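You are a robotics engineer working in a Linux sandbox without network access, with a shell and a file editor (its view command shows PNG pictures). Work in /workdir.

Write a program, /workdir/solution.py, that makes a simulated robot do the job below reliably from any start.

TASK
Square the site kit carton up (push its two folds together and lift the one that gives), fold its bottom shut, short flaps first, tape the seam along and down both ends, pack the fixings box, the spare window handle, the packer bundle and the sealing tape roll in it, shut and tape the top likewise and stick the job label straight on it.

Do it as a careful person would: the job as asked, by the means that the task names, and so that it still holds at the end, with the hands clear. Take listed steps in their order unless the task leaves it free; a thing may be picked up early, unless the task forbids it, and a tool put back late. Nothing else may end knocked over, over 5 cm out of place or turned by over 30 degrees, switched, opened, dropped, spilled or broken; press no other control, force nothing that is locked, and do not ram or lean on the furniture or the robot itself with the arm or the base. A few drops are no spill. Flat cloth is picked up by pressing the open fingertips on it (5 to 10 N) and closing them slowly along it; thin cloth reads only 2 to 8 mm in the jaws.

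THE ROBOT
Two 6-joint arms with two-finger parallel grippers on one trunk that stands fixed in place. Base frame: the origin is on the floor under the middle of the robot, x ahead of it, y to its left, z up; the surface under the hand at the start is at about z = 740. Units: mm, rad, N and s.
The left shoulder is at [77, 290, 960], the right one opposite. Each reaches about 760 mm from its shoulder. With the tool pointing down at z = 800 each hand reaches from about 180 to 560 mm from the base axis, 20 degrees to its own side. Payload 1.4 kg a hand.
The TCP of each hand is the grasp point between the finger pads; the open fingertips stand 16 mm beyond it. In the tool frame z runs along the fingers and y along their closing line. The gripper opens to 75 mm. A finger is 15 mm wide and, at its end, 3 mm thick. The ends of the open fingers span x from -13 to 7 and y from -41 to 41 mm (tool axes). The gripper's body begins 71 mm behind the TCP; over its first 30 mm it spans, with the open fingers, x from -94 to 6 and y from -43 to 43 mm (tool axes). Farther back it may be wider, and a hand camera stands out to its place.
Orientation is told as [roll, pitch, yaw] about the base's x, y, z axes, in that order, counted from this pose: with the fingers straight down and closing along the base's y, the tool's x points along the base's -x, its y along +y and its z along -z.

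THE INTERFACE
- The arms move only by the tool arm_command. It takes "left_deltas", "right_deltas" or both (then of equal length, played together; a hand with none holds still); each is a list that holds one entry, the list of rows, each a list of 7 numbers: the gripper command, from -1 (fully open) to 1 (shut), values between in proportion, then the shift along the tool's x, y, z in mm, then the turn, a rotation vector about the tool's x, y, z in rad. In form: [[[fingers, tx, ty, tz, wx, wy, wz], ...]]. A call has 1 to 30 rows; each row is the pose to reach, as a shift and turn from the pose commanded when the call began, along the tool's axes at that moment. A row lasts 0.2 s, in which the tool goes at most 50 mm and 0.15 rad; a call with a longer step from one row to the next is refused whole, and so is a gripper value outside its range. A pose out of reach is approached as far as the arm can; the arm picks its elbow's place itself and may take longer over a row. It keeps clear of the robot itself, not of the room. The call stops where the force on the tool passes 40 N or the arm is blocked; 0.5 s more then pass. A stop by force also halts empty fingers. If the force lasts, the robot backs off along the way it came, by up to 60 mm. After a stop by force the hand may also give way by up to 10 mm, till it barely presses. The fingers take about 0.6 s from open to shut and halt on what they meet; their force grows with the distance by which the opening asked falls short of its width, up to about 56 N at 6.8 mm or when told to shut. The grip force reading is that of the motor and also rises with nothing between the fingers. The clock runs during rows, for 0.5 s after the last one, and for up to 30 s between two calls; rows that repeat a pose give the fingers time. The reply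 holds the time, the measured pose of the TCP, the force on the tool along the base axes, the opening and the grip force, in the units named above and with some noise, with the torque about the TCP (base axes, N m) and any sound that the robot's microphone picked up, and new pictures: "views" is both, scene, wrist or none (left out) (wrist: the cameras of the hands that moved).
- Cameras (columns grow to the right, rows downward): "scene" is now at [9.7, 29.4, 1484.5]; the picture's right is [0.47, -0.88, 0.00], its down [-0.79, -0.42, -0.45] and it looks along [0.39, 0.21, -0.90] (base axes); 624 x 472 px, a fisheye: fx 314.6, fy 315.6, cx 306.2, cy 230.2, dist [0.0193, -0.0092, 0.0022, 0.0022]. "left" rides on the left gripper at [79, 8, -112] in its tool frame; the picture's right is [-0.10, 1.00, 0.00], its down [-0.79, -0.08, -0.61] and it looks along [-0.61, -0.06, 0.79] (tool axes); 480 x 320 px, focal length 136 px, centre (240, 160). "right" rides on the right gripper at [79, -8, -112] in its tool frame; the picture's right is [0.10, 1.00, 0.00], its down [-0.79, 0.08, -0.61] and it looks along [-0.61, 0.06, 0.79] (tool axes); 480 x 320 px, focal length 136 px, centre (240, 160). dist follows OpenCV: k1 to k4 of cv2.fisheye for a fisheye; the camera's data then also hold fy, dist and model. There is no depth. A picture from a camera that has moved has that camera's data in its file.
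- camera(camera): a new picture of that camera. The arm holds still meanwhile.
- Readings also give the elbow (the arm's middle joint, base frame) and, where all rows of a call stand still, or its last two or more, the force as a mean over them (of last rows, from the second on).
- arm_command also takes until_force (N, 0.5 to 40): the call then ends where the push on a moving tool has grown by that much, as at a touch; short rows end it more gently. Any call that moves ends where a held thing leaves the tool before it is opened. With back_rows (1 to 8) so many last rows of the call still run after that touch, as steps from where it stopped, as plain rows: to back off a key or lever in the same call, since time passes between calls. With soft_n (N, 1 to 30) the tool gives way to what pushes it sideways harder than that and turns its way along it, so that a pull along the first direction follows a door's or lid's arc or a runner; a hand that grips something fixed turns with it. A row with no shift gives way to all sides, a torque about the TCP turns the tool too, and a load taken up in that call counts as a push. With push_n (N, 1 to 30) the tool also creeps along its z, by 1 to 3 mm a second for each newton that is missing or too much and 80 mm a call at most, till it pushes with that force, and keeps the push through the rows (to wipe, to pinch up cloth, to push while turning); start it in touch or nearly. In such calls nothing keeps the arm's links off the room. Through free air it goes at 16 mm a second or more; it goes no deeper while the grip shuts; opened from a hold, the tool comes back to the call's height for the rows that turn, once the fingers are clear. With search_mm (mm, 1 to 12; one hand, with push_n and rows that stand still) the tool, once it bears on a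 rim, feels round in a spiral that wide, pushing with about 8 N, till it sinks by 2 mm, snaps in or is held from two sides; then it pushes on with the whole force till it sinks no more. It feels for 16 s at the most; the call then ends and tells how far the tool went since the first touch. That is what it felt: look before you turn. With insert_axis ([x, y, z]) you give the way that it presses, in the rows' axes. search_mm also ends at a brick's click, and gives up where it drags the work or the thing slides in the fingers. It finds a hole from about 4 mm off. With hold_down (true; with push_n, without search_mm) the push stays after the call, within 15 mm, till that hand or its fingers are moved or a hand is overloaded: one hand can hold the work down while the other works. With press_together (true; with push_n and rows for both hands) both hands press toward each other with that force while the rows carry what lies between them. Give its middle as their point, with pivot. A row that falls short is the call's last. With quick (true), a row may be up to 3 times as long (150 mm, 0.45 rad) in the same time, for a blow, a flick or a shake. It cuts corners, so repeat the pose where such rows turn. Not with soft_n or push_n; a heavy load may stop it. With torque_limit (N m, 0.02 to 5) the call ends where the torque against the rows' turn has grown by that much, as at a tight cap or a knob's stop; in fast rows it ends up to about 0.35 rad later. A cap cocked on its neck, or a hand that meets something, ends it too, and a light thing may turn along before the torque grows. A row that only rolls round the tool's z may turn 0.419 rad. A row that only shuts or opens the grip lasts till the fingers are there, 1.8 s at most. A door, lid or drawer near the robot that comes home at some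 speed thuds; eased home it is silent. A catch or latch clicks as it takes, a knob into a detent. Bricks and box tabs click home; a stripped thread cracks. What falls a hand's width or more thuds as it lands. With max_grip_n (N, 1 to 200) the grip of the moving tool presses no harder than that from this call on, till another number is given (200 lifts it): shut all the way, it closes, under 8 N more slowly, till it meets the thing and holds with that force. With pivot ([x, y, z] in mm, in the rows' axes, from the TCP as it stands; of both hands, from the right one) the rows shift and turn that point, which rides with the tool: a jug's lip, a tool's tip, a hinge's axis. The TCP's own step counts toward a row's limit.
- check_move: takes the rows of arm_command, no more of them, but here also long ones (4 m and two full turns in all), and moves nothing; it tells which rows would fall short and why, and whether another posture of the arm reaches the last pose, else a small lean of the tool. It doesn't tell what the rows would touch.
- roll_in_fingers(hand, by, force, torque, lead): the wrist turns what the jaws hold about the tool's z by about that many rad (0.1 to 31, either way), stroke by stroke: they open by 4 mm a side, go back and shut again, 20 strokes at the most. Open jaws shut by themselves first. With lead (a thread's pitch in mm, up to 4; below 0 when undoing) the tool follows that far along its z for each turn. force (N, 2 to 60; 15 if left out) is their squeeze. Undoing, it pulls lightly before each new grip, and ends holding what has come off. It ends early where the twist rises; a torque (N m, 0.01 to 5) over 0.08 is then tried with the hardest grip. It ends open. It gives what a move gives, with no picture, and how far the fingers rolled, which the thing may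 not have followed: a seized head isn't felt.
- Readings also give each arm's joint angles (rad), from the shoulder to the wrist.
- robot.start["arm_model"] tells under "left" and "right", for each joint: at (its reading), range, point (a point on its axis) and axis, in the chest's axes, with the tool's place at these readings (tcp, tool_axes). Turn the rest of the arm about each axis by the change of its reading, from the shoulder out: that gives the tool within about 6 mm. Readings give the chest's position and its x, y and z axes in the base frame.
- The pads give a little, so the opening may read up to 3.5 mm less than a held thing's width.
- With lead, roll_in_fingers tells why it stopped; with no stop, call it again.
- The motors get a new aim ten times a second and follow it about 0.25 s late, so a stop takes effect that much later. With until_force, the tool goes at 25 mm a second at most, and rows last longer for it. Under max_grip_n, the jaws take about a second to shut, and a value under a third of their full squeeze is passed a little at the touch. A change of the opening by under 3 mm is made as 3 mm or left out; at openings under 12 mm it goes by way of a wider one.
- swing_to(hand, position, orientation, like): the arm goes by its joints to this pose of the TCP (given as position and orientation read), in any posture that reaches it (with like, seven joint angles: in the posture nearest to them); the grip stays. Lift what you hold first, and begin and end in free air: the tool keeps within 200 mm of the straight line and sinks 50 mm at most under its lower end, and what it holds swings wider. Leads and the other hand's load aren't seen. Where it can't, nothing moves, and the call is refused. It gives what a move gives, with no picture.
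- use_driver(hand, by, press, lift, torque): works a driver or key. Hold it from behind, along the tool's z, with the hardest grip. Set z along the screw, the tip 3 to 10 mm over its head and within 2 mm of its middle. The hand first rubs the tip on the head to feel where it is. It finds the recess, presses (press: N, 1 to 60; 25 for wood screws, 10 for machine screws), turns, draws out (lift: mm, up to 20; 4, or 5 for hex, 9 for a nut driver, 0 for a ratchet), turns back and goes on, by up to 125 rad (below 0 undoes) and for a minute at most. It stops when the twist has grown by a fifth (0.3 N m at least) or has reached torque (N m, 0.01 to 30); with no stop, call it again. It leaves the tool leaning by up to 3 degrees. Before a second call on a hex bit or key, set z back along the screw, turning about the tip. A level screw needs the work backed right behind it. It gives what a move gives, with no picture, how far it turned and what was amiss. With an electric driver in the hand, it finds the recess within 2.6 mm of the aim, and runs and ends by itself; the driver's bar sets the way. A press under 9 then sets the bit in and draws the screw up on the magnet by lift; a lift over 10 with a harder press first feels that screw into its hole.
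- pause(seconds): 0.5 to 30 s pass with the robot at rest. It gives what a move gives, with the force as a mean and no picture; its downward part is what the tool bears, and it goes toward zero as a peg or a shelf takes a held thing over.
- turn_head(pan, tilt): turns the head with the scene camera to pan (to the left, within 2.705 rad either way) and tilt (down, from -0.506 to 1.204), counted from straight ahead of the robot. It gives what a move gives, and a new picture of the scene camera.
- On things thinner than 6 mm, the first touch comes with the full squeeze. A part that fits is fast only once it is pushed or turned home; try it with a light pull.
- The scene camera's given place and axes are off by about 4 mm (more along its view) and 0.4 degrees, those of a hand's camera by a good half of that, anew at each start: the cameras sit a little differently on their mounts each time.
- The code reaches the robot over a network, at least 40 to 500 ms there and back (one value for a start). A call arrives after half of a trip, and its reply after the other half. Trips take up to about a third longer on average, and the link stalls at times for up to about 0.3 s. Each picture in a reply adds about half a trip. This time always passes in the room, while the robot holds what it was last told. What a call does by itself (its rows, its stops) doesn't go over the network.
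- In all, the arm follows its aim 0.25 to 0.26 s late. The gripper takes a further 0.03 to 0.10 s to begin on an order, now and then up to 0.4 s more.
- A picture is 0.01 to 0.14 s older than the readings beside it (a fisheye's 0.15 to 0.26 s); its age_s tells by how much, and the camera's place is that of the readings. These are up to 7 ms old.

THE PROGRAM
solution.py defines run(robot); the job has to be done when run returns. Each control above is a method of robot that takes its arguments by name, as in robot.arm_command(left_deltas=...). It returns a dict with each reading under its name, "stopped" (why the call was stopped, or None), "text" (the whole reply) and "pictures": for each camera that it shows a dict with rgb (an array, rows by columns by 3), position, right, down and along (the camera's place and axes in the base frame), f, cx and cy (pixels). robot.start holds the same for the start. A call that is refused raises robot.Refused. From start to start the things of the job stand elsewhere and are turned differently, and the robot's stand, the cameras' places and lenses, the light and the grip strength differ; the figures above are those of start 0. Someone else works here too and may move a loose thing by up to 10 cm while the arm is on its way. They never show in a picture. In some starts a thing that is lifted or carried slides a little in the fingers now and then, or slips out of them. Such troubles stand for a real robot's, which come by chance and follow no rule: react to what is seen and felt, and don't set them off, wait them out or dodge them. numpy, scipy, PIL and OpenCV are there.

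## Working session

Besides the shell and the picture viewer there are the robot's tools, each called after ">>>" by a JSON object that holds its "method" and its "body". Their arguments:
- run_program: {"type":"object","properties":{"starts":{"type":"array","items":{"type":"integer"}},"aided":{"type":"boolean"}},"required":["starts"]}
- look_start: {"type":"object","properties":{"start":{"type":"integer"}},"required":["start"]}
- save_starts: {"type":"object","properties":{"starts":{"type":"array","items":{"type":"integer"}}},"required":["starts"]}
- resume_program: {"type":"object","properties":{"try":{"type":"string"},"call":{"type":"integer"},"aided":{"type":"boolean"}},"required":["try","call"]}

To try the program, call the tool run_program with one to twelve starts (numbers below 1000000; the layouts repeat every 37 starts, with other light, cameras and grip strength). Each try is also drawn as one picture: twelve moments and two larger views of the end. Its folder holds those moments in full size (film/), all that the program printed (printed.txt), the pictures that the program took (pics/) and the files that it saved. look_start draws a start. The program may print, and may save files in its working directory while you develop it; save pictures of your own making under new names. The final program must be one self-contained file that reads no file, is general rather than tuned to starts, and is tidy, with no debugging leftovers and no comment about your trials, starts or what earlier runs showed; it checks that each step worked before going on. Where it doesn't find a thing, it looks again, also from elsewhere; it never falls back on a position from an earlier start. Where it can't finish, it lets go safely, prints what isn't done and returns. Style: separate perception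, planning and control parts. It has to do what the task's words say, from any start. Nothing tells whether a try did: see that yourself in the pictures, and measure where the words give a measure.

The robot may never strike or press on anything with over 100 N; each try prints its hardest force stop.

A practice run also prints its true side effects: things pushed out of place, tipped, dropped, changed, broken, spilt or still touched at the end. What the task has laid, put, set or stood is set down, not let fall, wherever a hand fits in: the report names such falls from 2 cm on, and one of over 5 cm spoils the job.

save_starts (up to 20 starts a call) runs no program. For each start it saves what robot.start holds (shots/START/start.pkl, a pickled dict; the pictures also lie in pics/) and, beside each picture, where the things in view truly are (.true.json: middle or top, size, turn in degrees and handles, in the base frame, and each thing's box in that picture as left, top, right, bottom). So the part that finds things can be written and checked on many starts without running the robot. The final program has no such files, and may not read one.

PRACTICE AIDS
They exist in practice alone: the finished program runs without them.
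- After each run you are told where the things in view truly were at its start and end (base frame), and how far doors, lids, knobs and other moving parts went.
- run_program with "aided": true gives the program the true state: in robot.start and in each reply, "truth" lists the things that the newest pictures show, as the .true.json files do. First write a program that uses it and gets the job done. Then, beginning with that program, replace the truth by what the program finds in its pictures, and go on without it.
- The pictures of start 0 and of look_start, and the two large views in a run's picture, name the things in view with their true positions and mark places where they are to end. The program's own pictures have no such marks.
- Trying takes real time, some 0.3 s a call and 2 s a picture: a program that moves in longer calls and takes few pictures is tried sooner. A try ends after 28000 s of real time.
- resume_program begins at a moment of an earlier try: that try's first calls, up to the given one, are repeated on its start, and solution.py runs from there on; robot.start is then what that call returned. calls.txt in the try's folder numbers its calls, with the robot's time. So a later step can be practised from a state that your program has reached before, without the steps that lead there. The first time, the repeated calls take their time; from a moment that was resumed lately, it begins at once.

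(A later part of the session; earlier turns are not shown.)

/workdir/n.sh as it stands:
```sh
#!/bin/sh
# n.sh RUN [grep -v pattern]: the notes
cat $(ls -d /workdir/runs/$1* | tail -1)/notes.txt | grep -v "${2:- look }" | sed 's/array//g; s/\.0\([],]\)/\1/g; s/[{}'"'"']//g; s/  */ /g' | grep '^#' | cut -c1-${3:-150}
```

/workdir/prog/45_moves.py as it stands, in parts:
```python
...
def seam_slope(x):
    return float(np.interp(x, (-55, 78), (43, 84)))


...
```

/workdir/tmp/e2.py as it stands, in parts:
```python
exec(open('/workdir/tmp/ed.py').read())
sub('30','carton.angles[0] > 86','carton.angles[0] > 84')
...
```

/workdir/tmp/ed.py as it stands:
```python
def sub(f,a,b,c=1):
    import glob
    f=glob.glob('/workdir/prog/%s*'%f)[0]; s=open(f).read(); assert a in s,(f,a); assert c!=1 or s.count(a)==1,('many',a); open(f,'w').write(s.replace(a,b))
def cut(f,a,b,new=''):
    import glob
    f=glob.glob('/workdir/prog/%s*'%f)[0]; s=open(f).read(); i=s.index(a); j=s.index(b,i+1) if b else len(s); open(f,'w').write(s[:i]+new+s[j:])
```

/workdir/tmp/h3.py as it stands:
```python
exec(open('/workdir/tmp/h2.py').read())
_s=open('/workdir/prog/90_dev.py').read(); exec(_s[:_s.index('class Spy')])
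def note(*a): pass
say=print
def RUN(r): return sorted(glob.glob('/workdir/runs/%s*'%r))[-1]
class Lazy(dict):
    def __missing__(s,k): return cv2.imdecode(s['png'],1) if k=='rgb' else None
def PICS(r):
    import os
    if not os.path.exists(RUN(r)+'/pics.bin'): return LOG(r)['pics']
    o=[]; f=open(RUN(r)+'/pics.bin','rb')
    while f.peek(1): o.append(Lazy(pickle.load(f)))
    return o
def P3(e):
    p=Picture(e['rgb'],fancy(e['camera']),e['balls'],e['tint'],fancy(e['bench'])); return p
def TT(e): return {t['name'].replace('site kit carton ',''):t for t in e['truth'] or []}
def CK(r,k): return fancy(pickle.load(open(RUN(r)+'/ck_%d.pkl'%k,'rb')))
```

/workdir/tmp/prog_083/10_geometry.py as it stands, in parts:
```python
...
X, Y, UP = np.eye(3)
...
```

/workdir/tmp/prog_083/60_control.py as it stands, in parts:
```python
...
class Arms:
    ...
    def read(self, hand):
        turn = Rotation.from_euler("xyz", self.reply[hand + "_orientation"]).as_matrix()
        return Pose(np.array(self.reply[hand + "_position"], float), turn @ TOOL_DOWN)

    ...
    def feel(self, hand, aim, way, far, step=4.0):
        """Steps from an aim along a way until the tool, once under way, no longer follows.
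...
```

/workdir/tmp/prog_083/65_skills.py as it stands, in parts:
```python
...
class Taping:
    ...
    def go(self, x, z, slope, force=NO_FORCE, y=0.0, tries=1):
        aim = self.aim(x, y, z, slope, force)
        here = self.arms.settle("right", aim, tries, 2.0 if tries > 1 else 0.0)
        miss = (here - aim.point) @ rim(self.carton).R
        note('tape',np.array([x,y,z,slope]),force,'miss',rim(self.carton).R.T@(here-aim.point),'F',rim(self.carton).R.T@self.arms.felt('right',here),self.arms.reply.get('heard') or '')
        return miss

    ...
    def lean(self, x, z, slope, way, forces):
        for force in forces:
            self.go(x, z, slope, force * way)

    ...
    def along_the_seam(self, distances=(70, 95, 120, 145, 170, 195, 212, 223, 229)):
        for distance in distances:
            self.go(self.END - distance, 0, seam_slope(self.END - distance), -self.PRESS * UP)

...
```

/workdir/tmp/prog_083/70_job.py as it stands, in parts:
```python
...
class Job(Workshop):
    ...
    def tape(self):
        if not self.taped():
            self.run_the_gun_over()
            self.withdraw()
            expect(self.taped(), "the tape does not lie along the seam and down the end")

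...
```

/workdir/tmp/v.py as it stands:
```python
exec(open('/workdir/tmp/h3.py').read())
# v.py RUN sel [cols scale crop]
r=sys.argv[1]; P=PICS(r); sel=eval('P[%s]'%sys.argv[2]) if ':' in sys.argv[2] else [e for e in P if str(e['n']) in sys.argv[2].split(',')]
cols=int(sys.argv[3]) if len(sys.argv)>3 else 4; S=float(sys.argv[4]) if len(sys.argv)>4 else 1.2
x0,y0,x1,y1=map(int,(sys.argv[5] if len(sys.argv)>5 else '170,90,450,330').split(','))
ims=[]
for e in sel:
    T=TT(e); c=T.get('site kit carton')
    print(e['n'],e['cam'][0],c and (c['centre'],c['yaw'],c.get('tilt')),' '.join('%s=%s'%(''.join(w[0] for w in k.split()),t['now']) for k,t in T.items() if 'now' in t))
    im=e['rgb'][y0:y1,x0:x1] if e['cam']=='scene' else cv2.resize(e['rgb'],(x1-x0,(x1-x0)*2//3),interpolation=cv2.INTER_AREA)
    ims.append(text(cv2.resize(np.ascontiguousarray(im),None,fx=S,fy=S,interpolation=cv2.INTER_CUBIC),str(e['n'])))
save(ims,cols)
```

```bash
cd /workdir && sed -n 1,357p prog/65_skills.py
```

```text
class Skills:
    """The motions that touch things. Each begins with the hands at its first aims, in free air."""

    def __init__(self, arms):
        self.arms = arms

    def miss(self, paths):
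        """How far the worse hand is from the end of its path."""
        return max(np.linalg.norm(self.arms.reached(hand, path[-1]) - path[-1].point)
                   for hand, path in paths.items())

    def follow(self, paths, step=6.0, stay=0):
        self.arms.move(step, 0.06, stay, **paths)
        note('follow',{h:(self.arms.reached(h,p[-1])-p[-1].point).round().tolist() for h,p in paths.items()})
        return self.miss(paths)

    def holds(self, hand):
        return self.arms.asked[hand] == 0 and self.arms.opening(hand) > 9

    def grip(self, hand, thing, grasp):
        arms, grip, pose = self.arms, GRIPS[thing.kind], compose(thing.frame, grasp)
        for height, tries in ((50, 1), (43, 1), (36, 1), (22, 1), (10, 1), (0, 2)):
            over = arms.settle(hand, Aim(above(pose, height)), tries, tries - 1.0, step=8)[2] - pose.p[2] - height
            expect(height > 10 or over < 11, f"the fingers land on the {thing.kind.name}")
        arms.fingers(grip.force, **{hand: 0.0})
        note('grip',thing.kind.name,arms.opening(hand),arms.pose(hand).p-pose.p)
        expect(self.holds(hand) and arms.opening(hand) < grip.width + 12 + 10 * lean_of(grasp),
               f"the {thing.kind.name} is not in the jaws")
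        middle = seen_from(grasp, Pose(np.array([15.0 * (thing.kind is GUN), 0, 15]), np.eye(3))).p
        arms.load[hand] = Load(grip.weight, middle, carried(thing, grasp))

    def lift(self, hand, height):
        pose = self.arms.pose(hand)
        self.arms.move(6.0, stay=1, **{hand: [Aim(raised(pose, 15))]})
        self.arms.move(12.0, stay=1, **{hand: [Aim(above(pose, height))]})

    def slide(self, hand, thing, grasp, spot):
        """Moves a gripped thing along the bench, which bears half of its weight."""
        arms = self.arms
        arms.load[hand] = arms.load[hand]._replace(weight=arms.load[hand].weight / 2)
        path = [Aim(compose(pose_of(between(thing.spot, spot, share)), grasp)) for share in np.linspace(0, 1, 9)]
        self.follow({hand: path}, 8, 1)
        arms.settle(hand, path[-1], 6, 4.0, UP)
        arms.load[hand] = NOTHING
        arms.trim[hand] = np.zeros(3)
        arms.move(4.0, stay=1, **{hand: [Aim(arms.pose(hand))]})
        arms.fingers(**{hand: jaws_for(thing.kind, grasp)})
        arms.move(10.0, **{hand: [Aim(above(arms.pose(hand), HOVER))]})

    def lower(self, hand, pose, height):
        """Lowers a held thing to a pose and hands its weight over. Gives how far it stays above."""
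        arms, load = self.arms, self.arms.load[hand]
        arms.settle(hand, Aim(above(pose, height)), 3)
        arms.trim[hand][2] = 0.0
        arms.settle(hand, Aim(raised(pose, 12)), 2, step=10, against=UP)
        arms.load[hand] = load._replace(weight=0.0)
        for down in (1, 3, 6):
            over = arms.settle(hand, Aim(pose, -down * UP), 1, step=4)[2] - pose.p[2]
            if over < 3:
                break
        arms.load[hand] = load
        return over

    def set_down(self, hand, pose, height, aside=(0, 0, 0)):
        """From a height above the pose, and a step aside each time that something is in the way."""
        arms = self.arms
        for n, leeway in enumerate((14, 14, 44)):
            place = Pose(pose.p + n * np.array(aside), pose.R)
            if self.lower(hand, place, height) < leeway:
                break
            note('caught',arms.pose(hand).p-pose.p)
        else:
            arms.move(10.0, **{hand: [Aim(above(place, height))]})
            raise Trouble(f"what the {hand} hand holds does not go down")
        note('set',arms.opening(hand),arms.pose(hand).p-pose.p)
        arms.fingers(**{hand: arms.opening(hand) + (8 if height > HOVER else 18)})
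        arms.load[hand] = NOTHING
        arms.move(10.0, **{hand: [Aim(above(place, height))]})

    def drag(self, drag):
        def paths(spots, up=0.0, down=0.0):
            return {press.hand: [pressing_on(press, spot, up, down) for spot in spots] for press in drag.presses}

        start, down = drag.thing.spot, 11.0 if drag.thing.kind is GUN else 7.0 if is_flat(drag.thing) else 4.0
        self.follow(paths([start], 6))
        self.follow(paths([start], 0, down), stay=1)
        self.follow(paths([between(start, drag.spot, share) for share in np.linspace(0, 1, 9)], 0, down), 8)
        for _ in range(2):
            for hand, (aim,) in paths([drag.spot]).items():
                self.arms.trim[hand] += np.clip(aim.point - self.arms.reached(hand, aim), -15, 15) * (1, 1, 0)
            self.follow(paths([drag.spot], 0, down), stay=1)
        self.arms.trim = {hand: np.zeros(3) for hand in SIDE}
        self.follow(paths([drag.spot], 0, down))
        self.follow(paths([drag.spot], 40), 10)

    def push_folds_together(self, frame):
        """Gives the places, in the flat carton's frame, where the fingertips meet its folds."""
        def tips():
            return {hand: seen_from(frame, Pose(self.arms.tip(hand), frame.R)).p for hand in SIDE}

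        def at(places, out, push, down):
            return {hand: [at_fold(hand, frame, places[hand] - SIDE[hand] * out * X, push, down)] for hand in SIDE}

        self.follow(at({hand: fold + 2 * UP for hand, fold in FLAT_FOLDS.items()}, 18, 0, 3), 8)
        self.follow(at({hand: FLAT_FOLDS[hand] + tip * UP for hand, tip in tips().items()}, -10, 3, 1.5), 4)
        met = tips()
        note('folds',met)
        expect(abs(met["right"][0] - met["left"][0] - LENGTH - WIDTH - 8) < 22, "the fingertips miss the folds")
        self.follow({hand: [opening_up(hand, frame, met[hand], 0)] for hand in SIDE}, 5)
        return tips()

    def open_up(self, lying):
        """Lifts the fold that gives, and takes it past square because the card springs back.
        Till its new creases give way the carton rises like a plank, and is pushed harder."""
        def through(first, last, harder=0.0):
            self.follow(both(lambda hand, angle: opening_up(hand, frame, starts[hand], angle, harder),
                             np.linspace(first, last, 2 + int(abs(last - first) / 5))), stay=2 * (last < 70))

        def flat():
            note('span',np.linalg.norm(self.arms.tip("right") - self.arms.tip("left")))
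            return np.linalg.norm(self.arms.tip("right") - self.arms.tip("left")) > LENGTH + WIDTH - 22

        frame, angle = lying.frame, lying.angles[0]
        starts = FLAT_FOLDS
        if is_flat(lying):
            starts = self.push_folds_together(frame)
            through(0, 60)
            angle = 60
            for harder in (3, 7, 11, 15, 19):
                if not flat():
                    break
                through(68, 68, harder)
            if flat():
                through(60, 0)
                raise Trouble("the carton stays flat")
        through(angle, 100)
        through(100, 143)
        self.arms.wait(8)
        back = [opening_up("right", frame, starts["right"], angle) for angle in (130, 110, 100)]
        self.follow({"right": back[:2] + [Aim(raised(back[2].pose, 55))]}, 10)

    def reach_flap(self, hand, before, at):
        for aim in (before, at):
            self.arms.settle(hand, Aim(aim.pose), 3)

    def pinch_flap(self, hand):
        self.arms.fingers(25.0, **{hand: 0.0})
        note('pinch',self.arms.opening(hand))
        expect(1 < self.arms.opening(hand) < 15, "the flap is not in the jaws")

    def crease(self, crease, carton, start):
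        def path(angles, down):
            return {crease.hand: [creasing(crease, carton, angle, 0, down) for angle in angles]}

        self.reach_flap(crease.hand, creasing(crease, carton, start, 50), creasing(crease, carton, start))
        self.pinch_flap(crease.hand)
        self.follow(path([start], 6), 4, 1)
        self.follow(path(np.linspace(start, CREASED, 9), 6), 4, 5)
        self.follow(path(np.linspace(CREASED, CREASE_REST, 5), 4), 5)
        self.follow(path([CREASE_REST], 0), 5)
        self.arms.fingers(**{crease.hand: 40.0})
        self.follow({crease.hand: [creasing(crease, carton, CREASE_REST, 60)]}, 8)

    def move_by_the_flap(self, hold):
        """Slanted jaws would break the flap's crease, so they first lift it into line with them."""
        def path(first, last, count):
            return {"left": [by_the_flap(hold, share, 0, CARTON_WEIGHT * np.clip(min(10 * share - 2, 8 - 10 * share), 0, 1))
                             for share in np.linspace(first, last, count)]}

        arms, in_line = self.arms, 0.0
        self.reach_flap("left", by_the_flap(hold, 0, 50), by_the_flap(hold, 0))
        for lifted in range(7, hold.slant - 8, 7):
            arms.fingers(25.0, left=10 + 0.7 * (hold.slant + 7 - lifted))
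            arms.trim["left"][2] = max(arms.trim["left"][2], 6)
            in_line = np.interp(lifted, 90 - np.array(TIPPED[1]), TIPPED[0])
            arms.settle("left", by_the_flap(hold, in_line), 3, 5.0)
            note('cage',lifted,arms.opening('left'),arms.pose('left').p-by_the_flap(hold,in_line).pose.p)
        self.pinch_flap("left")
        arms.trim["left"] /= 2
        self.follow(path(in_line, 1, 21), 8, 2)
        self.arms.fingers(left=40.0)
        self.follow({"left": [by_the_flap(hold, 1, 60)]}, 8)

    def shift(self, hold):
        """Takes the carton between the fingertips and sets it down where the hold ends."""
        def spread():
            return np.linalg.norm(self.arms.tip("left") - self.arms.tip("right")) - 2 * hold.half

        self.follow(both(lambda hand, force: swinging(hand, hold, 0, force), (0, SQUEEZE)), 5, 1)
        for first, last in ((0, 0.3), (0.3, 0.7), (0.7, 1)):
            note('spread',spread())
            expect(abs(spread()) < 25, "the carton is not between the fingertips")
            self.follow(both(lambda hand, share: swinging(hand, hold, share, SQUEEZE),
                             np.linspace(first, last, 7)), 8, 2 * (last > 0.5))
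        self.follow({hand: [swinging(hand, hold, 1), beside(hand, hold, True)] for hand in SIDE})

    def bend_flaps(self, on_flap, carton, angles, seconds):
        """Takes a pair of flaps through some angles, each hand pushing square on its flap and as
        hard as that needs, and keeps them so while the creases set. Tells whether they went all the way."""
        def reached(hand, angle):
            tip = self.arms.reached(hand, on_flap(hand, carton, angle))
            return min(angle + np.arange(-30, 16),
                       key=lambda tried: np.linalg.norm(on_flap(hand, carton, tried).point - tip))

        pushes, bent, back = dict.fromkeys(SIDE, 2.5), dict.fromkeys(SIDE, angles[0]), []
        for angle in angles:
            for _ in range(6):
                self.follow({hand: [on_flap(hand, carton, angle)._replace(
                    force=on_flap(hand, carton, min(bent[hand], angle), pushes[hand]).force)] for hand in SIDE}, 4, 1)
                for hand in SIDE:
                    bent[hand] = reached(hand, angle)
                    pushes[hand] = np.clip(pushes[hand] + np.clip((angle - bent[hand]) / 7, -1.5, 1.5), 1.5, 10)
                note('bend',angle,np.array(list(pushes.values())),np.array([angle-bent[h] for h in SIDE]))
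                if angle - min(bent.values()) < 6:
                    break
            back.insert(0, angle - 10)
            astray = self.miss(both(lambda hand, angle: on_flap(hand, carton, angle), [angle])) > 24
            if astray:
                break
        else:
            self.arms.wait(seconds)
        self.follow(both(lambda hand, angle: on_flap(hand, carton, angle, gap=18),
                         [angle for angle in back if angle > 0.25 * back[0]] or [0]), 8)
        return not astray

    def hold_shut(self, carton, hold):
        self.follow({"left": [hold(carton, 20, 4), hold(carton, 0, 18)]}, stay=1)
        return self.arms.reached("left", hold(carton))[2] - hold(carton).point[2]

    def peel_label(self, pinch, frame):
        """Jaws that meet more than the label have caught the feeder's lip, and take it shorter."""
        arms, hand = self.arms, pinch.hand
        arms.settle(hand, pinching(pinch, frame, *LABEL_PEEL[0], back=35), 3)
        for back in (0, 7, 14):
            arms.fingers(**{hand: 32.0})
            arms.settle(hand, pinching(pinch, frame, *LABEL_PEEL[0], back=back), 3)
            arms.fingers(**{hand: 0.0})
            note('label pinch',arms.opening(hand))
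            if arms.opening(hand) < 1.5:
                return self.follow({hand: [pinching(pinch, frame, *way, back=back) for way in LABEL_PEEL]}, 4)
        raise Trouble("the jaws catch the label's feeder")

    def press_label(self, hand, carton, label, x):
        """From above and in one spot, because wiping would drag the carton."""
        self.follow({hand: [on_label(hand, carton, label, x, 22)]}, 10, 1)
        self.follow({hand: [on_label(hand, carton, label, x, 0, 6)]}, stay=2)

    def let_label_go(self, pinch, target):
        self.arms.fingers(**{pinch.hand: 8.0})
        self.follow({pinch.hand: [pinching(pinch, target, *LABEL_LAY[-1], back=55)]}, 3)


class Taping:
    """Runs the gun's roller over a carton. Where its faces are is felt with the gun itself."""

    END, TOP = TO_END + ROLLER_RADIUS, CARD + ROLLER_RADIUS  # where the roller's middle runs
    PRESS = 7.0
    YIELD = 1.25  # how far the roller reads to be past a wall, in mm for each newton of the push

    def __init__(self, arms, carton):
        self.arms, self.carton = arms, carton
        self.error = np.zeros(3)

    def aim(self, x, y, z, slope, force=NO_FORCE):
        return with_roller(self.carton, self.error + (x, y, self.TOP + z), slope, force)

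    def go(self, x, z, slope, force=NO_FORCE, y=0.0, tries=1):
        aim = self.aim(x, y, z, slope, force)
        here = self.arms.settle("right", aim, tries, 2.0 if tries > 1 else 0.0)
        miss = (here - aim.point) @ rim(self.carton).R
        note('tape',np.array([x,y,z,slope]),force,'miss',rim(self.carton).R.T@(here-aim.point),'F',rim(self.carton).R.T@self.arms.felt('right',here),self.arms.reply.get('heard') or '')
        return miss

    def feel(self, x, z, slope, way, y=0.0, gap=20.0):
        """Finds the face that the roller should meet at a place, coming along a way."""
        start, R = np.array([x, y, z]) - gap * way, rim(self.carton).R
        self.go(start[0], start[2], slope, y=start[1], tries=3)
        met = self.arms.feel("right", self.aim(*start, slope), R @ way, gap + 25)
        error = (met - self.aim(x, y, z, slope).point) @ R @ way
        note('felt',way,error)
        self.error += error * way

    def lean(self, x, z, slope, way, forces):
        for force in forces:
            self.go(x, z, slope, force * way)

    def find_carton(self, boxes):
        slope, side = slope_at_side(self.carton), -TO_SIDE - ROLLER[2]
        self.arms.travel("right", (self.aim(80, side - 30, 20, slope) if slope else self.aim(85, 0, 45, 85)).pose, boxes)
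        if slope:
            self.feel(80, -40, slope, Y, side, 25)
            self.error -= 2 * Y
            self.go(80, -40, slope, y=side - 20)
            self.go(80, 30, slope, y=side - 20)
        self.feel(85, 0, 85, -UP)
        self.go(85, 15, 85)
        self.go(self.END + 25, 15, 85)
        self.feel(self.END, -60, 88, -X, gap=25)

    def up_the_far_end(self):
        for press in (self.PRESS, self.PRESS + 2):
            self.arms.heard = ""
            self.lean(self.END, -60, 88, -X, (2, 4.5, press))
            for z in (-50, -40, -32, -25, -20):
                miss = self.go(self.END, z, 88, -press * X)
            self.error[0] += miss[0] + self.YIELD * press
            self.lean(self.END, -20, 88, -X, (3, 0))
            if "rip" in self.arms.heard:
                break
            self.go(self.END + 12, -60, 88, tries=2)
        else:
            raise Trouble("the tape does not take hold")

    def over_the_far_edge(self):
        """The roller has to bear close to the edge, and starts again farther in if it runs off."""
        def bears(x, press):
            ahead, _, up = self.go(x, 0, 85, press * np.array([-0.06, 0, -1]))
            return x + ahead < self.END - 13 and up > -8

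        self.go(self.END + 4, 4, 86)
        for x in self.END - np.array([22, 27, 33]):
            self.go(x, 4, 85, tries=4)
            if all(bears(x, press) for press in (2, 4, 5.5, self.PRESS)):
                return self.along_the_seam((36, 50))
            self.arms.trim["right"] = np.zeros(3)
            self.go(self.END + 6, 0, 85)
            self.go(self.END + 6, 14, 85)
        raise Trouble("the roller runs off the carton's edge")

    def along_the_seam(self, distances=(70, 95, 120, 145, 170, 195, 212, 223, 229)):
        for distance in distances:
            self.go(self.END - distance, 0, seam_slope(self.END - distance), -self.PRESS * UP)

    def down_the_near_end(self):
        x, slope = self.END - 229, seam_slope(-self.END)
        self.error[2] += self.arms.reached("right", self.aim(x, 0, 0, slope))[2] - self.aim(x, 0, 0, slope).point[2]
        self.lean(x, 0, slope, -UP, (3, 0))
        self.go(-self.END - 11, 2, slope)
        self.feel(-self.END, -20, slope, X)
        self.lean(-self.END, -21, slope, X, (1.5, 3, 5, self.PRESS))
        for z in (-30, -40, -50, -60):
            self.go(-self.END, z, slope, self.PRESS * X)

    def cut(self):
        """Tilts the blade into the tape."""
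        self.arms.heard = ""
        for slope in range(48, 74, 5):
            self.go(-self.END, -60, slope, 5 * X)
            if "snap" in self.arms.heard:
                break
        self.lean(-self.END, -60, slope, X, (2, 0))
        self.go(-self.END - 30, -50, 50)
        with contextlib.suppress(Trouble):
            self.go(-self.END - 30, -50, 50, y=-70)
        return "snap" in self.arms.heard
```

```bash
cd /workdir && for r in 382 378 398; do ./n.sh 083_start$r "" 170 | grep "find window" | head -2; done; ./n.sh 083_start400 "" 150 | awk -F'[# ]' '$2>=440 && $2<=490'; sed -n '/def fold_long_flaps/,$p' prog/70_job.py
```

```text
#5 find window handle 660 [614.2 143.3 124. ] [] 0.91557807 0.96 51 0
#119 find window handle 130 [629.4 211. 126.5] [] 0.930288 0.94 49 0
#5 find window handle 660 [452.7 58.2 93. ] [] 0.94961613 1.00 56 0
#70 find window handle 130 [433. 11.2 92.5] [] 0.92989504 0.98 58 0
#5 find window handle 660 [602.9 195.3 27. ] [] 0.9308375 1.00 51 0
#68 find window handle 130 [564. 132.9 25.9] [] 0.89923173 0.96 55 0
#450 felt [1. 0. 0.] 17.78
#451 tape [-125.5 0. -21. 43. ] [1.5 0. 0. ] miss [-0.7 -1.8 2.5] F [ 1.2 -1.2 -0.3] 
#452 tape [-125.5 0. -21. 43. ] [3. 0. 0.] miss [ 0.8 -2.5 2.1] F [ 2.3 -1.3 0.1] 
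#453 tape [-125.5 0. -21. 43. ] [5. 0. 0.] miss [ 2.1 -3.7 2.5] F [ 5.6 0.5 -1.4] 
#454 tape [-125.5 0. -21. 43. ] [7. 0. 0.] miss [10.6 -6.3 4.4] F [ 7.2 1. -2.1] 
#456 tape [-125.5 0. -30. 43. ] [7. 0. 0.] miss [10.8 -2.5 2.9] F [ 8. 2.1 -3. ] 
#457 tape [-125.5 0. -40. 43. ] [7. 0. 0.] miss [10.9 -0.4 1.2] F [ 7.8 1.8 -2.9] 
#458 tape [-125.5 0. -50. 43. ] [7. 0. 0.] miss [10.7 0.9 0.3] F [ 7.8 1.9 -3. ] 
#459 tape [-125.5 0. -60. 43. ] [7. 0. 0.] miss [10.4 1.3 -0.4] F [ 8.4 2.2 -3.7] snap
#460 tape [-125.5 0. -60. 48. ] [5. 0. 0.] miss [10.2 10.1 6.7] F [ 4.6 0.2 -4. ] 
#461 tape [-125.5 0. -60. 53. ] [5. 0. 0.] miss [11.7 14.1 11.5] F [ 4.9 0.4 -4.7] 
#463 tape [-125.5 0. -60. 58. ] [5. 0. 0.] miss [ 6.4 20.3 20. ] F [ 3.9 -2.5 -2.5] 
#464 tape [-125.5 0. -60. 63. ] [5. 0. 0.] miss [ 3.3 21. 28.5] F [ 4.2 -3.4 -2.1] 
#465 tape [-125.5 0. -60. 68. ] [5. 0. 0.] miss [ 6.1 28. 39.3] F [ 3.8 -4.6 -1.7] 
#466 tape [-125.5 0. -60. 73. ] [5. 0. 0.] miss [ 7.7 32. 48.7] F [ 4.3 -4.3 -2.7] 
#467 tape [-125.5 0. -60. 73. ] [2. 0. 0.] miss [-1.9 26.5 40.9] F [ 2.1 -4. -2.7] 
#468 tape [-125.5 0. -60. 73. ] [0. 0. 0.] miss [-13.5 21. 31.6] F [ 0.9 -4. -2.3] 
#470 tape [-155.5 0. -50. 50. ] [0. 0. 0.] miss [-15.8 -18.9 -12.7] F [-0.1 -0.5 0.2] 
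#471 tape [-155.5 -70. -50. 50. ] [0. 0. 0.] miss [-14.6 -5.6 -3.7] F [-0.9 -2.5 -0. ] 
#471 TROUBLE the tape is not cut
#484 set 21.80 [-3.8 0.4 2.8]
#488 find carton 0 [433.3 -47.7 -11.7] [90. 90. 90. 89.7] 1.00 0.86 147 1
#488 find carton 0 [436.6 -48.5 -11.7] [88. 88. 51.3 52.1] 1.00 0.80 205 -1
#489 taped 1.00 0.00 [90. 90. 90. 89.7]
#490 find carton 0 [434.7 -48. -11.6] [90. 90. 90. 89.7] 1.00 0.86 148 1
#490 find tape gun 0 [ 450.8 -571.8 43.4] [] 1.00 0.74 110 0
    def fold_long_flaps(self):
        if min(self.look().angles[:2]) < 70:
            self.fold_short_flaps()
        carton = self.bring(Planner.taping_spot)
        for side in uncreased(carton):
            self.crease(carton, side)
            carton = self.look()
        start = min(carton.angles[2:])
        self.approach({hand: on_long_flap(hand, carton, start, gap=25) for hand in SIDE})
        carton = self.confirm(carton)
        if not self.skills.bend_flaps(on_long_flap, carton, np.linspace(start, 90, 7), 10):
            self.things["carton"] = carton._replace(angles=(60.0, 60.0, *carton.angles[2:]))
            raise Trouble("the long flaps do not go down")
        self.things["carton"] = carton._replace(angles=(88.0, 88.0, LONG_FLAP_REST, LONG_FLAP_REST))

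    def lay_gun_to_hand(self):
        for enough in (0.8, 0.5, 0.5, 0.2):
            gun = self.look(GUN.name)
            if self.plan.to_hand(gun) > enough:
                return gun
            self.move_thing(self.plan.gun_to_hand().option_or("the tape gun is out of reach"))
        raise Trouble("the tape gun can't be laid to hand")

    def taped(self):
        carton = self.look()
        seam, end = tape_share(self.eyes.head(), carton)
        note('taped',seam,end,np.array(carton.angles))
        return min(carton.angles) > 75 and seam > 0.8 and end > 0.5

    def tape(self):
        if not self.taped():
            self.run_the_gun_over()
            self.withdraw()
            expect(self.taped(), "the tape does not lie along the seam and down the end")

    def run_the_gun_over(self):
        self.lay_gun_to_hand()
        carton = self.bring(Planner.taping_spot)
        self.pick("right", self.things[GUN.name], TAPING_GRASP)
        self.approach({"left": astride_seam(carton, 70)}, WIDE_OPEN)
        carton = self.confirm(carton)
        expect(self.skills.hold_shut(carton, astride_seam) < 20, "the flaps do not stay down")
        carton = self.track(carton)
        taping = Taping(self.arms, carton)
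        taping.find_carton(self.boxes())
        taping.up_the_far_end()
        taping.over_the_far_edge()
        self.skills.follow({"left": [astride_seam(carton, 0), astride_seam(carton, 35)]})
        self.arms.fingers(left=0.0)
        self.skills.follow({"left": [beside_seam(carton, 45)]}, 12)
        self.skills.hold_shut(carton, beside_seam)
        taping.carton = carton = self.track(carton, 8)
        taping.along_the_seam()
        taping.down_the_near_end()
        self.things["carton"], self.maybe = carton._replace(angles=SHUT), [carton]
        expect(taping.cut(), "the tape is not cut")
        self.skills.follow({"left": [beside_seam(carton), beside_seam(carton, 50)]})
        self.arms.rest(self.boxes(), ["left"])

    def pack(self, kind):
        for _ in range(4):
            carton = self.look() if self.packed else self.bring(Planner.packing_spot)
            if kind in self.packed:
                return
            self.look(kind.name)
            way = self.plan.packing(kind)
            if way.target.p[2] == TABLE:
                self.move_thing(way)
                continue
            self.pick(way.hand, way.thing, way.grasp)
            height = OVER_FLAPS - way.target.p[2]
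            self.arms.travel(way.hand, above(compose(way.target, way.grasp), height), self.boxes())
            frame, berth = self.confirm(carton).frame, seen_from(carton.frame, way.target)
            self.skills.set_down(way.hand, compose(compose(frame, berth), way.grasp), height,
                                 BERTHS[kind].aside * frame.R[:, 1])
            del self.held[way.hand]
            self.packed.append(kind)
            return
        raise Trouble(f"the {kind.name} can't be brought into reach")

    def put_gun_back(self):
        for leeway in (28, 34, 38, 42):
            gun = self.look(GUN.name)
            if near(gun.spot, self.homes[GUN.name], leeway, 0.58 * leeway):
                return
            self.move_thing(self.plan.gun_home(self.homes[GUN.name]).option_or("the tape gun's place is out of reach"))
        raise Trouble("the tape gun is not back in its place")

    def take_label(self):
        carton = self.bring(Planner.labelling_spot)
        pinch = self.plan.labelling(carton).option_or("the label is out of reach")
        feeder = self.look(FEEDER.name)
        self.approach({pinch.hand: pinching(pinch, label_frame(feeder), *LABEL_PEEL[0], back=50)}, 32.0)
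        frame = label_frame(self.confirm(feeder))
        self.skills.peel_label(pinch, frame)
        self.approach({pinch.hand: pinching(pinch, compose(rim(carton), pinch.place), *LABEL_LAY[0])})
        left_behind = find_label(self.eyes.head(), frame)[1]
        note('feeder',left_behind.support,left_behind.points)
        expect(left_behind.points < 20 or left_behind.support < 0.6, "the label has stayed on its feeder")
        self.pinch = pinch

    def lay_label(self):
        """The other hand presses the label's far part on before the fingers let its end go."""
        pinch, carton = self.pinch, self.things["carton"]
        if self.arms.asked[pinch.hand] > 0:
            return
        if self.arms.at_rest(pinch.hand):
            carton = self.look()
            self.approach({pinch.hand: pinching(pinch, compose(rim(carton), pinch.place), *LABEL_LAY[0])})
        target, other = compose(rim(self.confirm(carton)), pinch.place), OTHER[pinch.hand]
        for way in LABEL_LAY:
            self.arms.settle(pinch.hand, pinching(pinch, target, *way), 2, step=4)
        self.approach({other: on_label(other, carton, target, 35, 50)})
        self.skills.press_label(other, carton, target, 35)
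        self.skills.let_label_go(pinch, target)
        self.skills.follow({other: [on_label(other, carton, target, 35, 50)]})

    def label_on(self, carton):
        target = compose(rim(carton), self.pinch.place)
        label, fit = find_label(self.eyes.head(), target)
        note('label',np.array(label.spot)-spot_of(target),fit.support,fit.points)
        expect(fits(fit), "the label is not seen on the carton")
        return pose_of(label.spot, target.p[2])

    def press_label_on(self):
        carton, hand = self.look(), OTHER[self.pinch.hand]
        label = self.label_on(carton)
        self.approach({hand: on_label(hand, carton, label, 48, 50)})
        for x in range(48, -49, -16):
            self.skills.press_label(hand, carton, label, x)
            self.skills.follow({hand: [on_label(hand, carton, label, x, 22)]})
        carton = self.look()
        skew = wrap(spot_of(self.label_on(carton)).yaw - carton.spot.yaw, 180)
        if abs(skew) > 6:
            print(f"The label has stuck {abs(skew):.0f} degrees askew.")

    def steps(self):
        shutting = (("fold the {} short flaps", self.fold_short_flaps),
                    ("fold the {} long flaps", self.fold_long_flaps), ("tape the {}", self.tape))
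        return [("find the things", self.prepare),
                ("make room", self.make_room),
                ("square the carton up", self.square),
                ("turn its bottom up", self.turn_bottom_up),
                *((what.format("bottom"), step) for what, step in shutting),
                ("turn it upright", self.turn_upright),
                *(("pack the " + kind.name, functools.partial(self.pack, kind)) for kind in CONTENTS),
                *((what.format("top"), step) for what, step in shutting),
                ("take the label", self.take_label),
                ("lay it on the carton", self.lay_label),
                ("press it on", self.press_label_on),
                ("put the tape gun back", self.put_gun_back)]

    def attempt(self, step, patience=4):
        """Runs a step, and after a trouble takes the hands clear and runs it again. What has only
        slipped is picked up again more often."""
        troubles = []
        while True:
            try:
                if troubles:
                    self.withdraw()
                return step()
            except (Trouble, self.arms.robot.Refused) as trouble:
                say('TROUBLE',trouble)
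                troubles.append(0.4 if re.search("left the tool|has slipped", str(trouble)) else 1.0)
                if sum(troubles) > patience:
                    raise Trouble(str(trouble)) from None

    def leave(self):
        """Leaves an unfinished job as tidy as it can be left."""
        for step in (self.withdraw, self.put_gun_back) if GUN.name in self.homes else (self.withdraw,):
            with contextlib.suppress(Trouble):
                self.attempt(step, 1)


def run(robot):
    job = Job(robot)
    steps = job.steps()
    for n, (_, step) in enumerate(steps):
        try:
            job.attempt(step)
        except Trouble as trouble:
            job.leave()
            print(f"Stopped because {trouble}. Not done:", "; ".join(name for name, _ in steps[n:]))
            return
    print("The carton is packed, taped and labelled.")
```

```bash
cd /workdir && ./n.sh 083_start400 "" 150 | awk -F'[# ]' '$2>=425 && $2<=451'; python3 tmp/v.py 083_start400 489 1 3 330,120,560,330; grep -h "snap" runs/08[123]*/notes.txt | grep " tape " | sed 's/array//g; s/  */ /g' | awk '{print $5,$6,$7}' | sort | uniq -c; grep -h " felt \[1" runs/08[23]*/notes.txt | awk '{printf "%.0f ", $NF}'
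```

```text
#425 tape [ 5.5 0. 0. 61.7] [-0. -0. -7.] miss [-1.3 -1.4 -7.3] F [-0.2 -0.3 -6.3] rip, rip
#426 tape [-19.5 0. 0. 53.9] [-0. -0. -7.] miss [-2.8 -0.9 -7.4] F [-0. -0.3 -5.7] rip
#427 tape [-44.5 0. 0. 46.2] [-0. -0. -7.] miss [-1. 0.3 -7.4] F [ 0.9 0.9 -7.2] rip, rip
#429 tape [-69.5 0. 0. 43. ] [-0. -0. -7.] miss [-0.8 1. -7.1] F [-0.4 -0.6 -5.4] rip
#430 tape [-86.5 0. 0. 43. ] [-0. -0. -7.] miss [-0.4 0. -6.8] F [-0.5 -0.7 -5.3] rip
#431 tape [-97.5 0. 0. 43. ] [-0. -0. -7.] miss [-13.5 -12.5 -33. ] F [ 2. 1.2 -5. ] 
#432 tape [-103.5 0. 0. 43. ] [-0. -0. -7.] miss [ -8.2 -20.9 -49.4] F [ 0.7 0.6 -2.3] 
#433 tape [-103.5 0. 0. 43. ] [-0. -0. -3.] miss [ -4.6 13.5 -15.1] F [ 4.1 3.6 -4.7] 
#434 tape [-103.5 0. 0. 43. ] [-0. -0. -0.] miss [-3. 25. -0.5] F [ 3.1 1.3 -2. ] 
#436 tape [-136.5 0. 2. 43. ] [0. 0. 0.] miss [11.5 10.8 4. ] F [-1.6 -2.5 1.2] 
#439 tape [-145.5 0. -20. 43. ] [0. 0. 0.] miss [0.9 1.3 1.5] F [-1.9 -2.3 1. ] 
#450 felt [1. 0. 0.] 17.78
#451 tape [-125.5 0. -21. 43. ] [1.5 0. 0. ] miss [-0.7 -1.8 2.5] F [ 1.2 -1.2 -0.3] 
489 s None 
      1 -50. 50. ]
     14 -60. 43. ]
      9 -60. 48. ]
     39 -60. 53. ]
6 9 8 3 5 4 9 10 5 5 7 3 4 6 6 4 5 7 5 13 6 5 7 4 7 18 8 9 3 5 6 6 5 10 5 6 
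```

View /workdir/tmp/m.png

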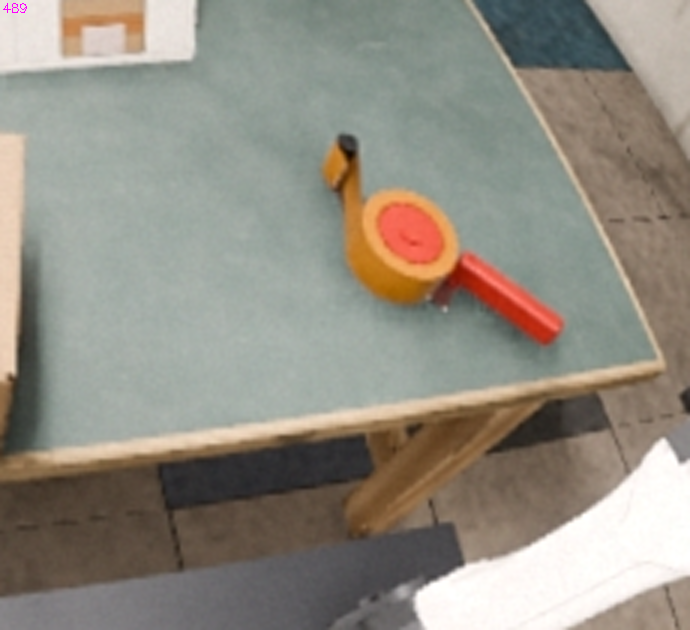

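```bash
cd /workdir && cat > tmp/edge.py <<'EOF'
import re,glob,os
for f in sorted(glob.glob('/workdir/runs/0[78]*/notes.txt')):
    o=[];cur=[]
    for l in open(f):
        l=re.sub(r'array|[\[\]()]',' ',l); w=l.split()
        if len(w)>13 and w[1]=='tape' and w[2] in('-86.5','-97.5','-103.5') and w[8].startswith('-7'): cur.append('%.0f/%.0f'%(float(w[10]),float(w[12])))
        if len(w)>5 and w[1]=='felt' and w[2]=='1.' and cur: o.append(' '.join(cur)+' f%.0f'%float(w[5])); cur=[]
    if o: print(f.split('/')[-2][-3:],' | '.join(o),end=' ;; ')
EOF
python3 tmp/edge.py | fold -w 220; python3 tmp/v.py 083_start400 489 1 3 170,130,400,340
```

```text
rt3 0/-3 1/-2 0/-2 f7 ;; 148 -1/-5 1/-6 2/-6 f3 ;; 157 0/-3 6/-3 4/-3 f8 | 0/-5 0/-5 0/-5 f10 | 1/-1 2/-1 -1/-2 f9 ;; 171 -1/-3 1/-3 1/-2 f5 ;; 185 -1/-2 1/-2 2/-2 f2 | -14/-0 -10/-0 -8/-0 -3/-1 -2/-1 -2/-1 -1/2 -0/2 1/2
 f3 ;; 186 0/-6 2/-6 4/-6 f-2 | 1/-4 -0/-3 -1/-4 f2 ;; 187 1/-2 4/-3 2/-2 f4 ;; 192 2/-5 2/-6 1/-6 f10 ;; 208 4/-1 5/-1 4/-1 f4 ;; 211 4/1 5/1 2/1 f1 | 1/2 3/2 2/2 f-8 ;; 299 0/-5 4/-5 2/-5 f8 | 1/-3 3/-3 3/-3 f6 ;; 300 
-1/-5 3/-5 1/-6 f7 | -2/-4 -1/-4 -1/-4 f7 ;; 302 1/-4 2/-4 1/-4 f7 | -0/-3 2/-3 2/-3 f2 ;; 304 -0/2 4/2 6/3 f4 ;; 305 0/-4 1/-4 1/-4 f8 ;; 306 -1/3 -0/3 -0/3 f0 ;; 318 -1/0 0/1 0/0 f0 | 1/1 1/1 2/1 f1 ;; 325 6/-4 7/-2 3/
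-3 f9 | 2/-2 4/-2 -1/-1 f8 ;; 327 2/-8 3/-8 3/-8 f10 ;; 305 1/-5 3/-5 1/-5 f6 | -1/-2 2/-2 1/-2 f9 ;; 306 -1/0 -1/0 -0/0 f8 | 0/0 1/0 0/0 f3 ;; 308 2/-3 3/-3 3/-3 f5 | 1/-4 3/-4 1/-4 f4 ;; 311 2/-6 3/-6 1/-6 f9 | 1/-2 1/
-2 2/-2 f10 ;; 349 2/-6 4/-6 2/-6 f5 | -2/-4 -1/-3 1/-4 f5 ;; 351 -1/-6 -0/-6 0/-6 f7 ;; 352 2/-5 5/-5 3/-5 f3 ;; 353 1/-4 3/-4 3/-4 f4 | 2/-2 2/-2 2/-2 f6 ;; 354 -1/-6 0/-6 1/-6 f6 | 0/-4 -0/-4 -0/-4 f4 | 0/-3 2/-3 3/-3
 f5 ;; 382 2/-3 1/-5 0/-5 f7 | 2/-1 3/-1 2/-1 f5 ;; 385 -0/-3 -1/-3 -14/-37 f13 | -1/-5 1/-5 2/-5 f6 ;; 395 3/-2 3/-2 3/-2 f5 | 1/1 1/1 2/0 f7 ;; 397 1/1 2/1 2/1 f4 | 2/1 2/1 2/2 f7 ;; 400 -0/-7 -14/-33 -8/-49 f18 | 2/-4
 -0/-4 2/-4 f8 | 1/-7 -0/-7 1/-7 f9 ;; 402 -1/-2 -0/-2 -0/-2 f3 | 0/-1 0/-1 -0/-1 f5 ;; 403 0/-2 0/-0 0/-1 f6 | -0/-2 -0/-3 0/-2 f6 ;; 405 0/-0 3/-0 3/-0 f5 | 2/0 3/0 3/0 f10 ;; 406 -2/-4 1/-4 2/-4 f5 | 3/-2 5/-2 0/-2 f6
 ;; 489 s None 
```

View /workdir/tmp/m.png

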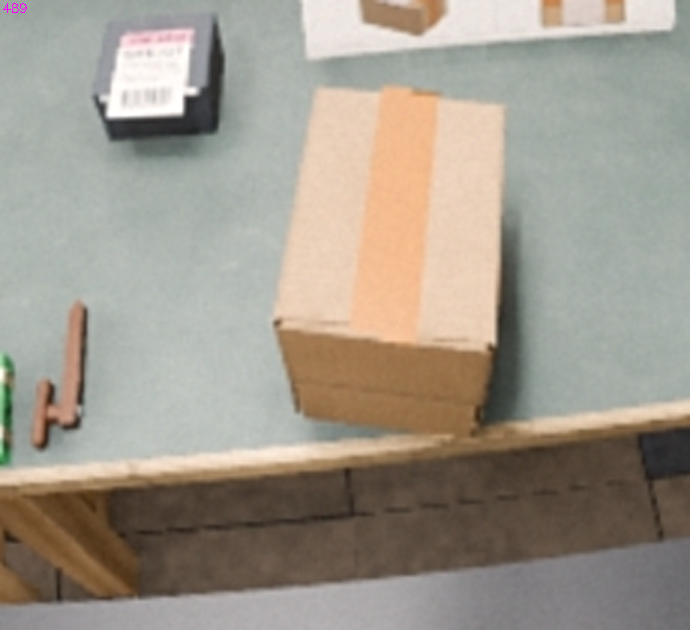

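```bash
cd /workdir && cat > tmp/e3.py <<'EOF'
exec(open('/workdir/tmp/ed.py').read())
cut('65','    def along_the_seam(self','        self.lean(-self.END, -60, slope, X, (2, 0))','''    def along_the_seam(self, distances=(70, 95, 120, 145, 170, 195, 209, 218, 225)):
        """Gives how far the roller has dropped over the near edge, if it got there early."""
        sunk = []
        for x in self.END - np.array(distances):
            sunk.append(self.go(x, 0, seam_slope(x), -self.PRESS * UP)[2])
            if x < 50 - self.END and sunk[-1] < sunk[-2] - 10:
                self.sunk = sunk[-2]
                return sunk[-2] - sunk[-1]
        self.sunk = sunk[-1]
        return 0.0

    def down_the_near_end(self, dropped):
        slope, first = seam_slope(-self.END), -np.clip(dropped, 20, 40)
        self.error[2] += self.sunk
        if not dropped:
            self.lean(self.END - 225, 0, slope, -UP, (3, 0))
            self.go(-self.END - 11, 2, slope)
        self.feel(-self.END, first, slope, X)
        self.arms.heard = ""
        self.lean(-self.END, first - 1, slope, X, (1.5, 3, 5, self.PRESS))
        for z in np.linspace(first, -60, 5)[1:]:
            self.go(-self.END, z, slope, self.PRESS * X)

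    def cut(self):
        """Tilts the blade into the tape."""
        slope = seam_slope(-self.END)
        while slope < 73 and "snap" not in self.arms.heard:
            slope += 5
            self.go(-self.END, -60, slope, 5 * X)
''')
sub('65','        self.error = np.zeros(3)\n','        self.error, self.sunk = np.zeros(3), 0.0\n')
sub('70','''        taping.along_the_seam()
        taping.down_the_near_end()
''','''        taping.down_the_near_end(taping.along_the_seam())
''')
EOF
python3 tmp/e3.py; grep -n "def seam_slope" -A4 prog/*.py; grep -h "snap" runs/08[123]*/notes.txt | grep " tape " | sed 's/array//g; s/  */ /g' | grep "60. 43" | head -5;  ./n.sh 083_start382 "" 150 | grep -B6 -A4 snap | head -14
```

```text
prog/45_moves.py:233:def seam_slope(x):
prog/45_moves.py-234-    return float(np.interp(x, (-55, 78), (43, 84)))
prog/45_moves.py-235-
prog/45_moves.py-236-
prog/45_moves.py-237-# Picking things up. For each: its width, where it may be gripped along it, the middle of its
#750 tape [-125.5 0. -60. 43. ] [7. 0. 0.] miss [3.2 2.6 1.1] F [ 7.8 0.9 -2.2] snap, rip
#864 tape [-125.5 0. -60. 43. ] [7. 0. 0.] miss [5. 4.4 2.6] F [10.2 3.5 -4.6] rip, snap, rip
#951 tape [-125.5 0. -60. 43. ] [7. 0. 0.] miss [3. 4.6 0.9] F [ 8.5 1.6 -3.1] rip, snap, rip
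#854 tape [-125.5 0. -60. 43. ] [7. 0. 0.] miss [4.1 4.4 1.3] F [ 5.6 -1.9 -0.1] snap, rip
#830 tape [-125.5 0. -60. 43. ] [7. 0. 0.] miss [3.4 0.2 0.2] F [ 6.9 -0.4 -1.3] snap, rip
#581 tape [-125.5 0. -21. 43. ] [7. 0. 0.] miss [ 11.9 -10. 2. ] F [ 9.6 3.3 -4.4] 
#583 tape [-125.5 0. -30. 43. ] [7. 0. 0.] miss [11.8 -2.6 4.9] F [14.3 8. -9.1] 
#584 tape [-125.5 0. -40. 43. ] [7. 0. 0.] miss [11.4 1. 1.3] F [13.4 6.8 -8.3] rip
#585 tape [-125.5 0. -50. 43. ] [7. 0. 0.] miss [11.3 2.2 1.1] F [12.1 5.4 -7.2] 
#586 tape [-125.5 0. -60. 43. ] [7. 0. 0.] miss [11.2 1.3 1. ] F [12.3 5.7 -7.4] rip
#587 tape [-125.5 0. -60. 48. ] [5. 0. 0.] miss [ 9.1 4.8 -6.5] F [11.3 7. -9.7] 
#588 tape [-125.5 0. -60. 53. ] [5. 0. 0.] miss [10.4 1.8 -5.8] F [ 4.9 0. -2.4] snap
#590 tape [-125.5 0. -60. 53. ] [2. 0. 0.] miss [ 8.9 -0.2 -3.9] F [ 1.9 0.1 -2.2] 
#591 tape [-125.5 0. -60. 53. ] [0. 0. 0.] miss [ 3.7 -1. -4.7] F [ 1. 1.1 -2.8] 
#592 tape [-155.5 0. -50. 50. ] [0. 0. 0.] miss [ 0.6 -4.8 -5.7] F [-1.4 -1.9 0.8] 
#593 tape [-155.5 -70. -50. 50. ] [0. 0. 0.] miss [-6.3 6.6 -1.3] F [ 1.1 0.1 -3.1] 
--
#988 tape [-125.5 0. -21. 43. ] [5. 0. 0.] miss [ 2.8 -4.3 2.3] F [ 5.3 0.3 -1.3] rip
#989 tape [-125.5 0. -21. 43. ] [7. 0. 0.] miss [ 4.3 -4.6 2.7] F [ 7.5 0.7 -1.6] 
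```

```bash
cd /workdir && for f in runs/08[123]*/notes.txt; do n=$(sed 's/array//g; s/  */ /g' $f | grep " tape " | grep -c "60. 43.*snap"); [ $n -gt 0 ] && echo $f $n; done; f=runs/081_start299; for r in 082_start353 083_start405; do ./n.sh $r "" 150 | grep -B2 -A8 "60. 43.*snap" | head -12; done; grep -n "heard" prog/60_control.py
```

```text
runs/081_start299/notes.txt 1
runs/081_start302/notes.txt 1
runs/081_start318/notes.txt 1
runs/082_start305/notes.txt 1
runs/082_start306/notes.txt 1
runs/082_start311/notes.txt 1
runs/082_start349/notes.txt 1
runs/082_start353/notes.txt 1
runs/083_start385/notes.txt 1
runs/083_start400/notes.txt 2
runs/083_start402/notes.txt 1
runs/083_start403/notes.txt 1
runs/083_start405/notes.txt 1
#782 tape [-125.5 0. -40. 43. ] [7. 0. 0.] miss [4.3 2.7 5.4] F [ 8.2 1.9 -2.5] 
#783 tape [-125.5 0. -50. 43. ] [7. 0. 0.] miss [4.1 2.2 1.6] F [ 8.5 2.2 -2.8] rip
#785 tape [-125.5 0. -60. 43. ] [7. 0. 0.] miss [4. 1.8 1.7] F [ 8.3 1.9 -2.6] snap, rip
#786 tape [-125.5 0. -60. 48. ] [5. 0. 0.] miss [ 3.2 3.7 -2.2] F [ 7.4 2.8 -4.8] 
#787 tape [-125.5 0. -60. 53. ] [5. 0. 0.] miss [ 1. 3.9 -1.7] F [ 7.6 3.3 -5.7] snap
#788 tape [-125.5 0. -60. 53. ] [2. 0. 0.] miss [-0.8 3.7 -1.5] F [ 4. 2.3 -4.6] 
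#789 tape [-125.5 0. -60. 53. ] [0. 0. 0.] miss [-2.8 0.1 -2.9] F [ 1.4 1.2 -2.9] 
#790 tape [-155.5 0. -50. 50. ] [0. 0. 0.] miss [-0.9 -9. -8.4] F [ 0.6 -0.4 -0.9] 
#792 tape [-155.5 -70. -50. 50. ] [0. 0. 0.] miss [-0. 4.1 2.8] F [-0.4 -1.4 -0.7] 
#793 follow left: [-2, 3, -13]
#796 TROUBLE row 23 steps farther than a row can; nothing moved
#892 tape [-125.5 0. -40. 43. ] [7. 0. 0.] miss [4.1 2.9 4.1] F [ 9.7 3. -3.7] 
#894 tape [-125.5 0. -50. 43. ] [7. 0. 0.] miss [3.9 2.4 2.4] F [10.3 3.4 -4.4] rip
#895 tape [-125.5 0. -60. 43. ] [7. 0. 0.] miss [3.8 2.4 0.4] F [10. 2.9 -4.3] snap, rip
#896 tape [-125.5 0. -60. 48. ] [5. 0. 0.] miss [3.4 2.9 0.5] F [ 9.8 5.1 -7.8] 
#897 tape [-125.5 0. -60. 53. ] [5. 0. 0.] miss [1.3 4.3 0.2] F [ 7.7 2.8 -5.5] snap
#898 tape [-125.5 0. -60. 53. ] [2. 0. 0.] miss [-0.8 4.5 0.4] F [ 3.9 1.3 -3.9] 
#899 tape [-125.5 0. -60. 53. ] [0. 0. 0.] miss [-1.3 2.1 0.3] F [ 1.9 1.4 -3.7] 
#901 tape [-155.5 0. -50. 50. ] [0. 0. 0.] miss [ 1.8 -10.2 -8.7] F [-0.7 -1.6 0.2] 
#902 tape [-155.5 -70. -50. 50. ] [0. 0. 0.] miss [-2. 0.3 1.5] F [-0.9 -2.2 0.1] 
#903 follow left: [1, 2, -12]
#917 set 21.80 [-7.8 -0.1 -0. ]
48:        self.heard = ""
103:            self.heard += " " + str(self.reply.get("heard") or "")
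```

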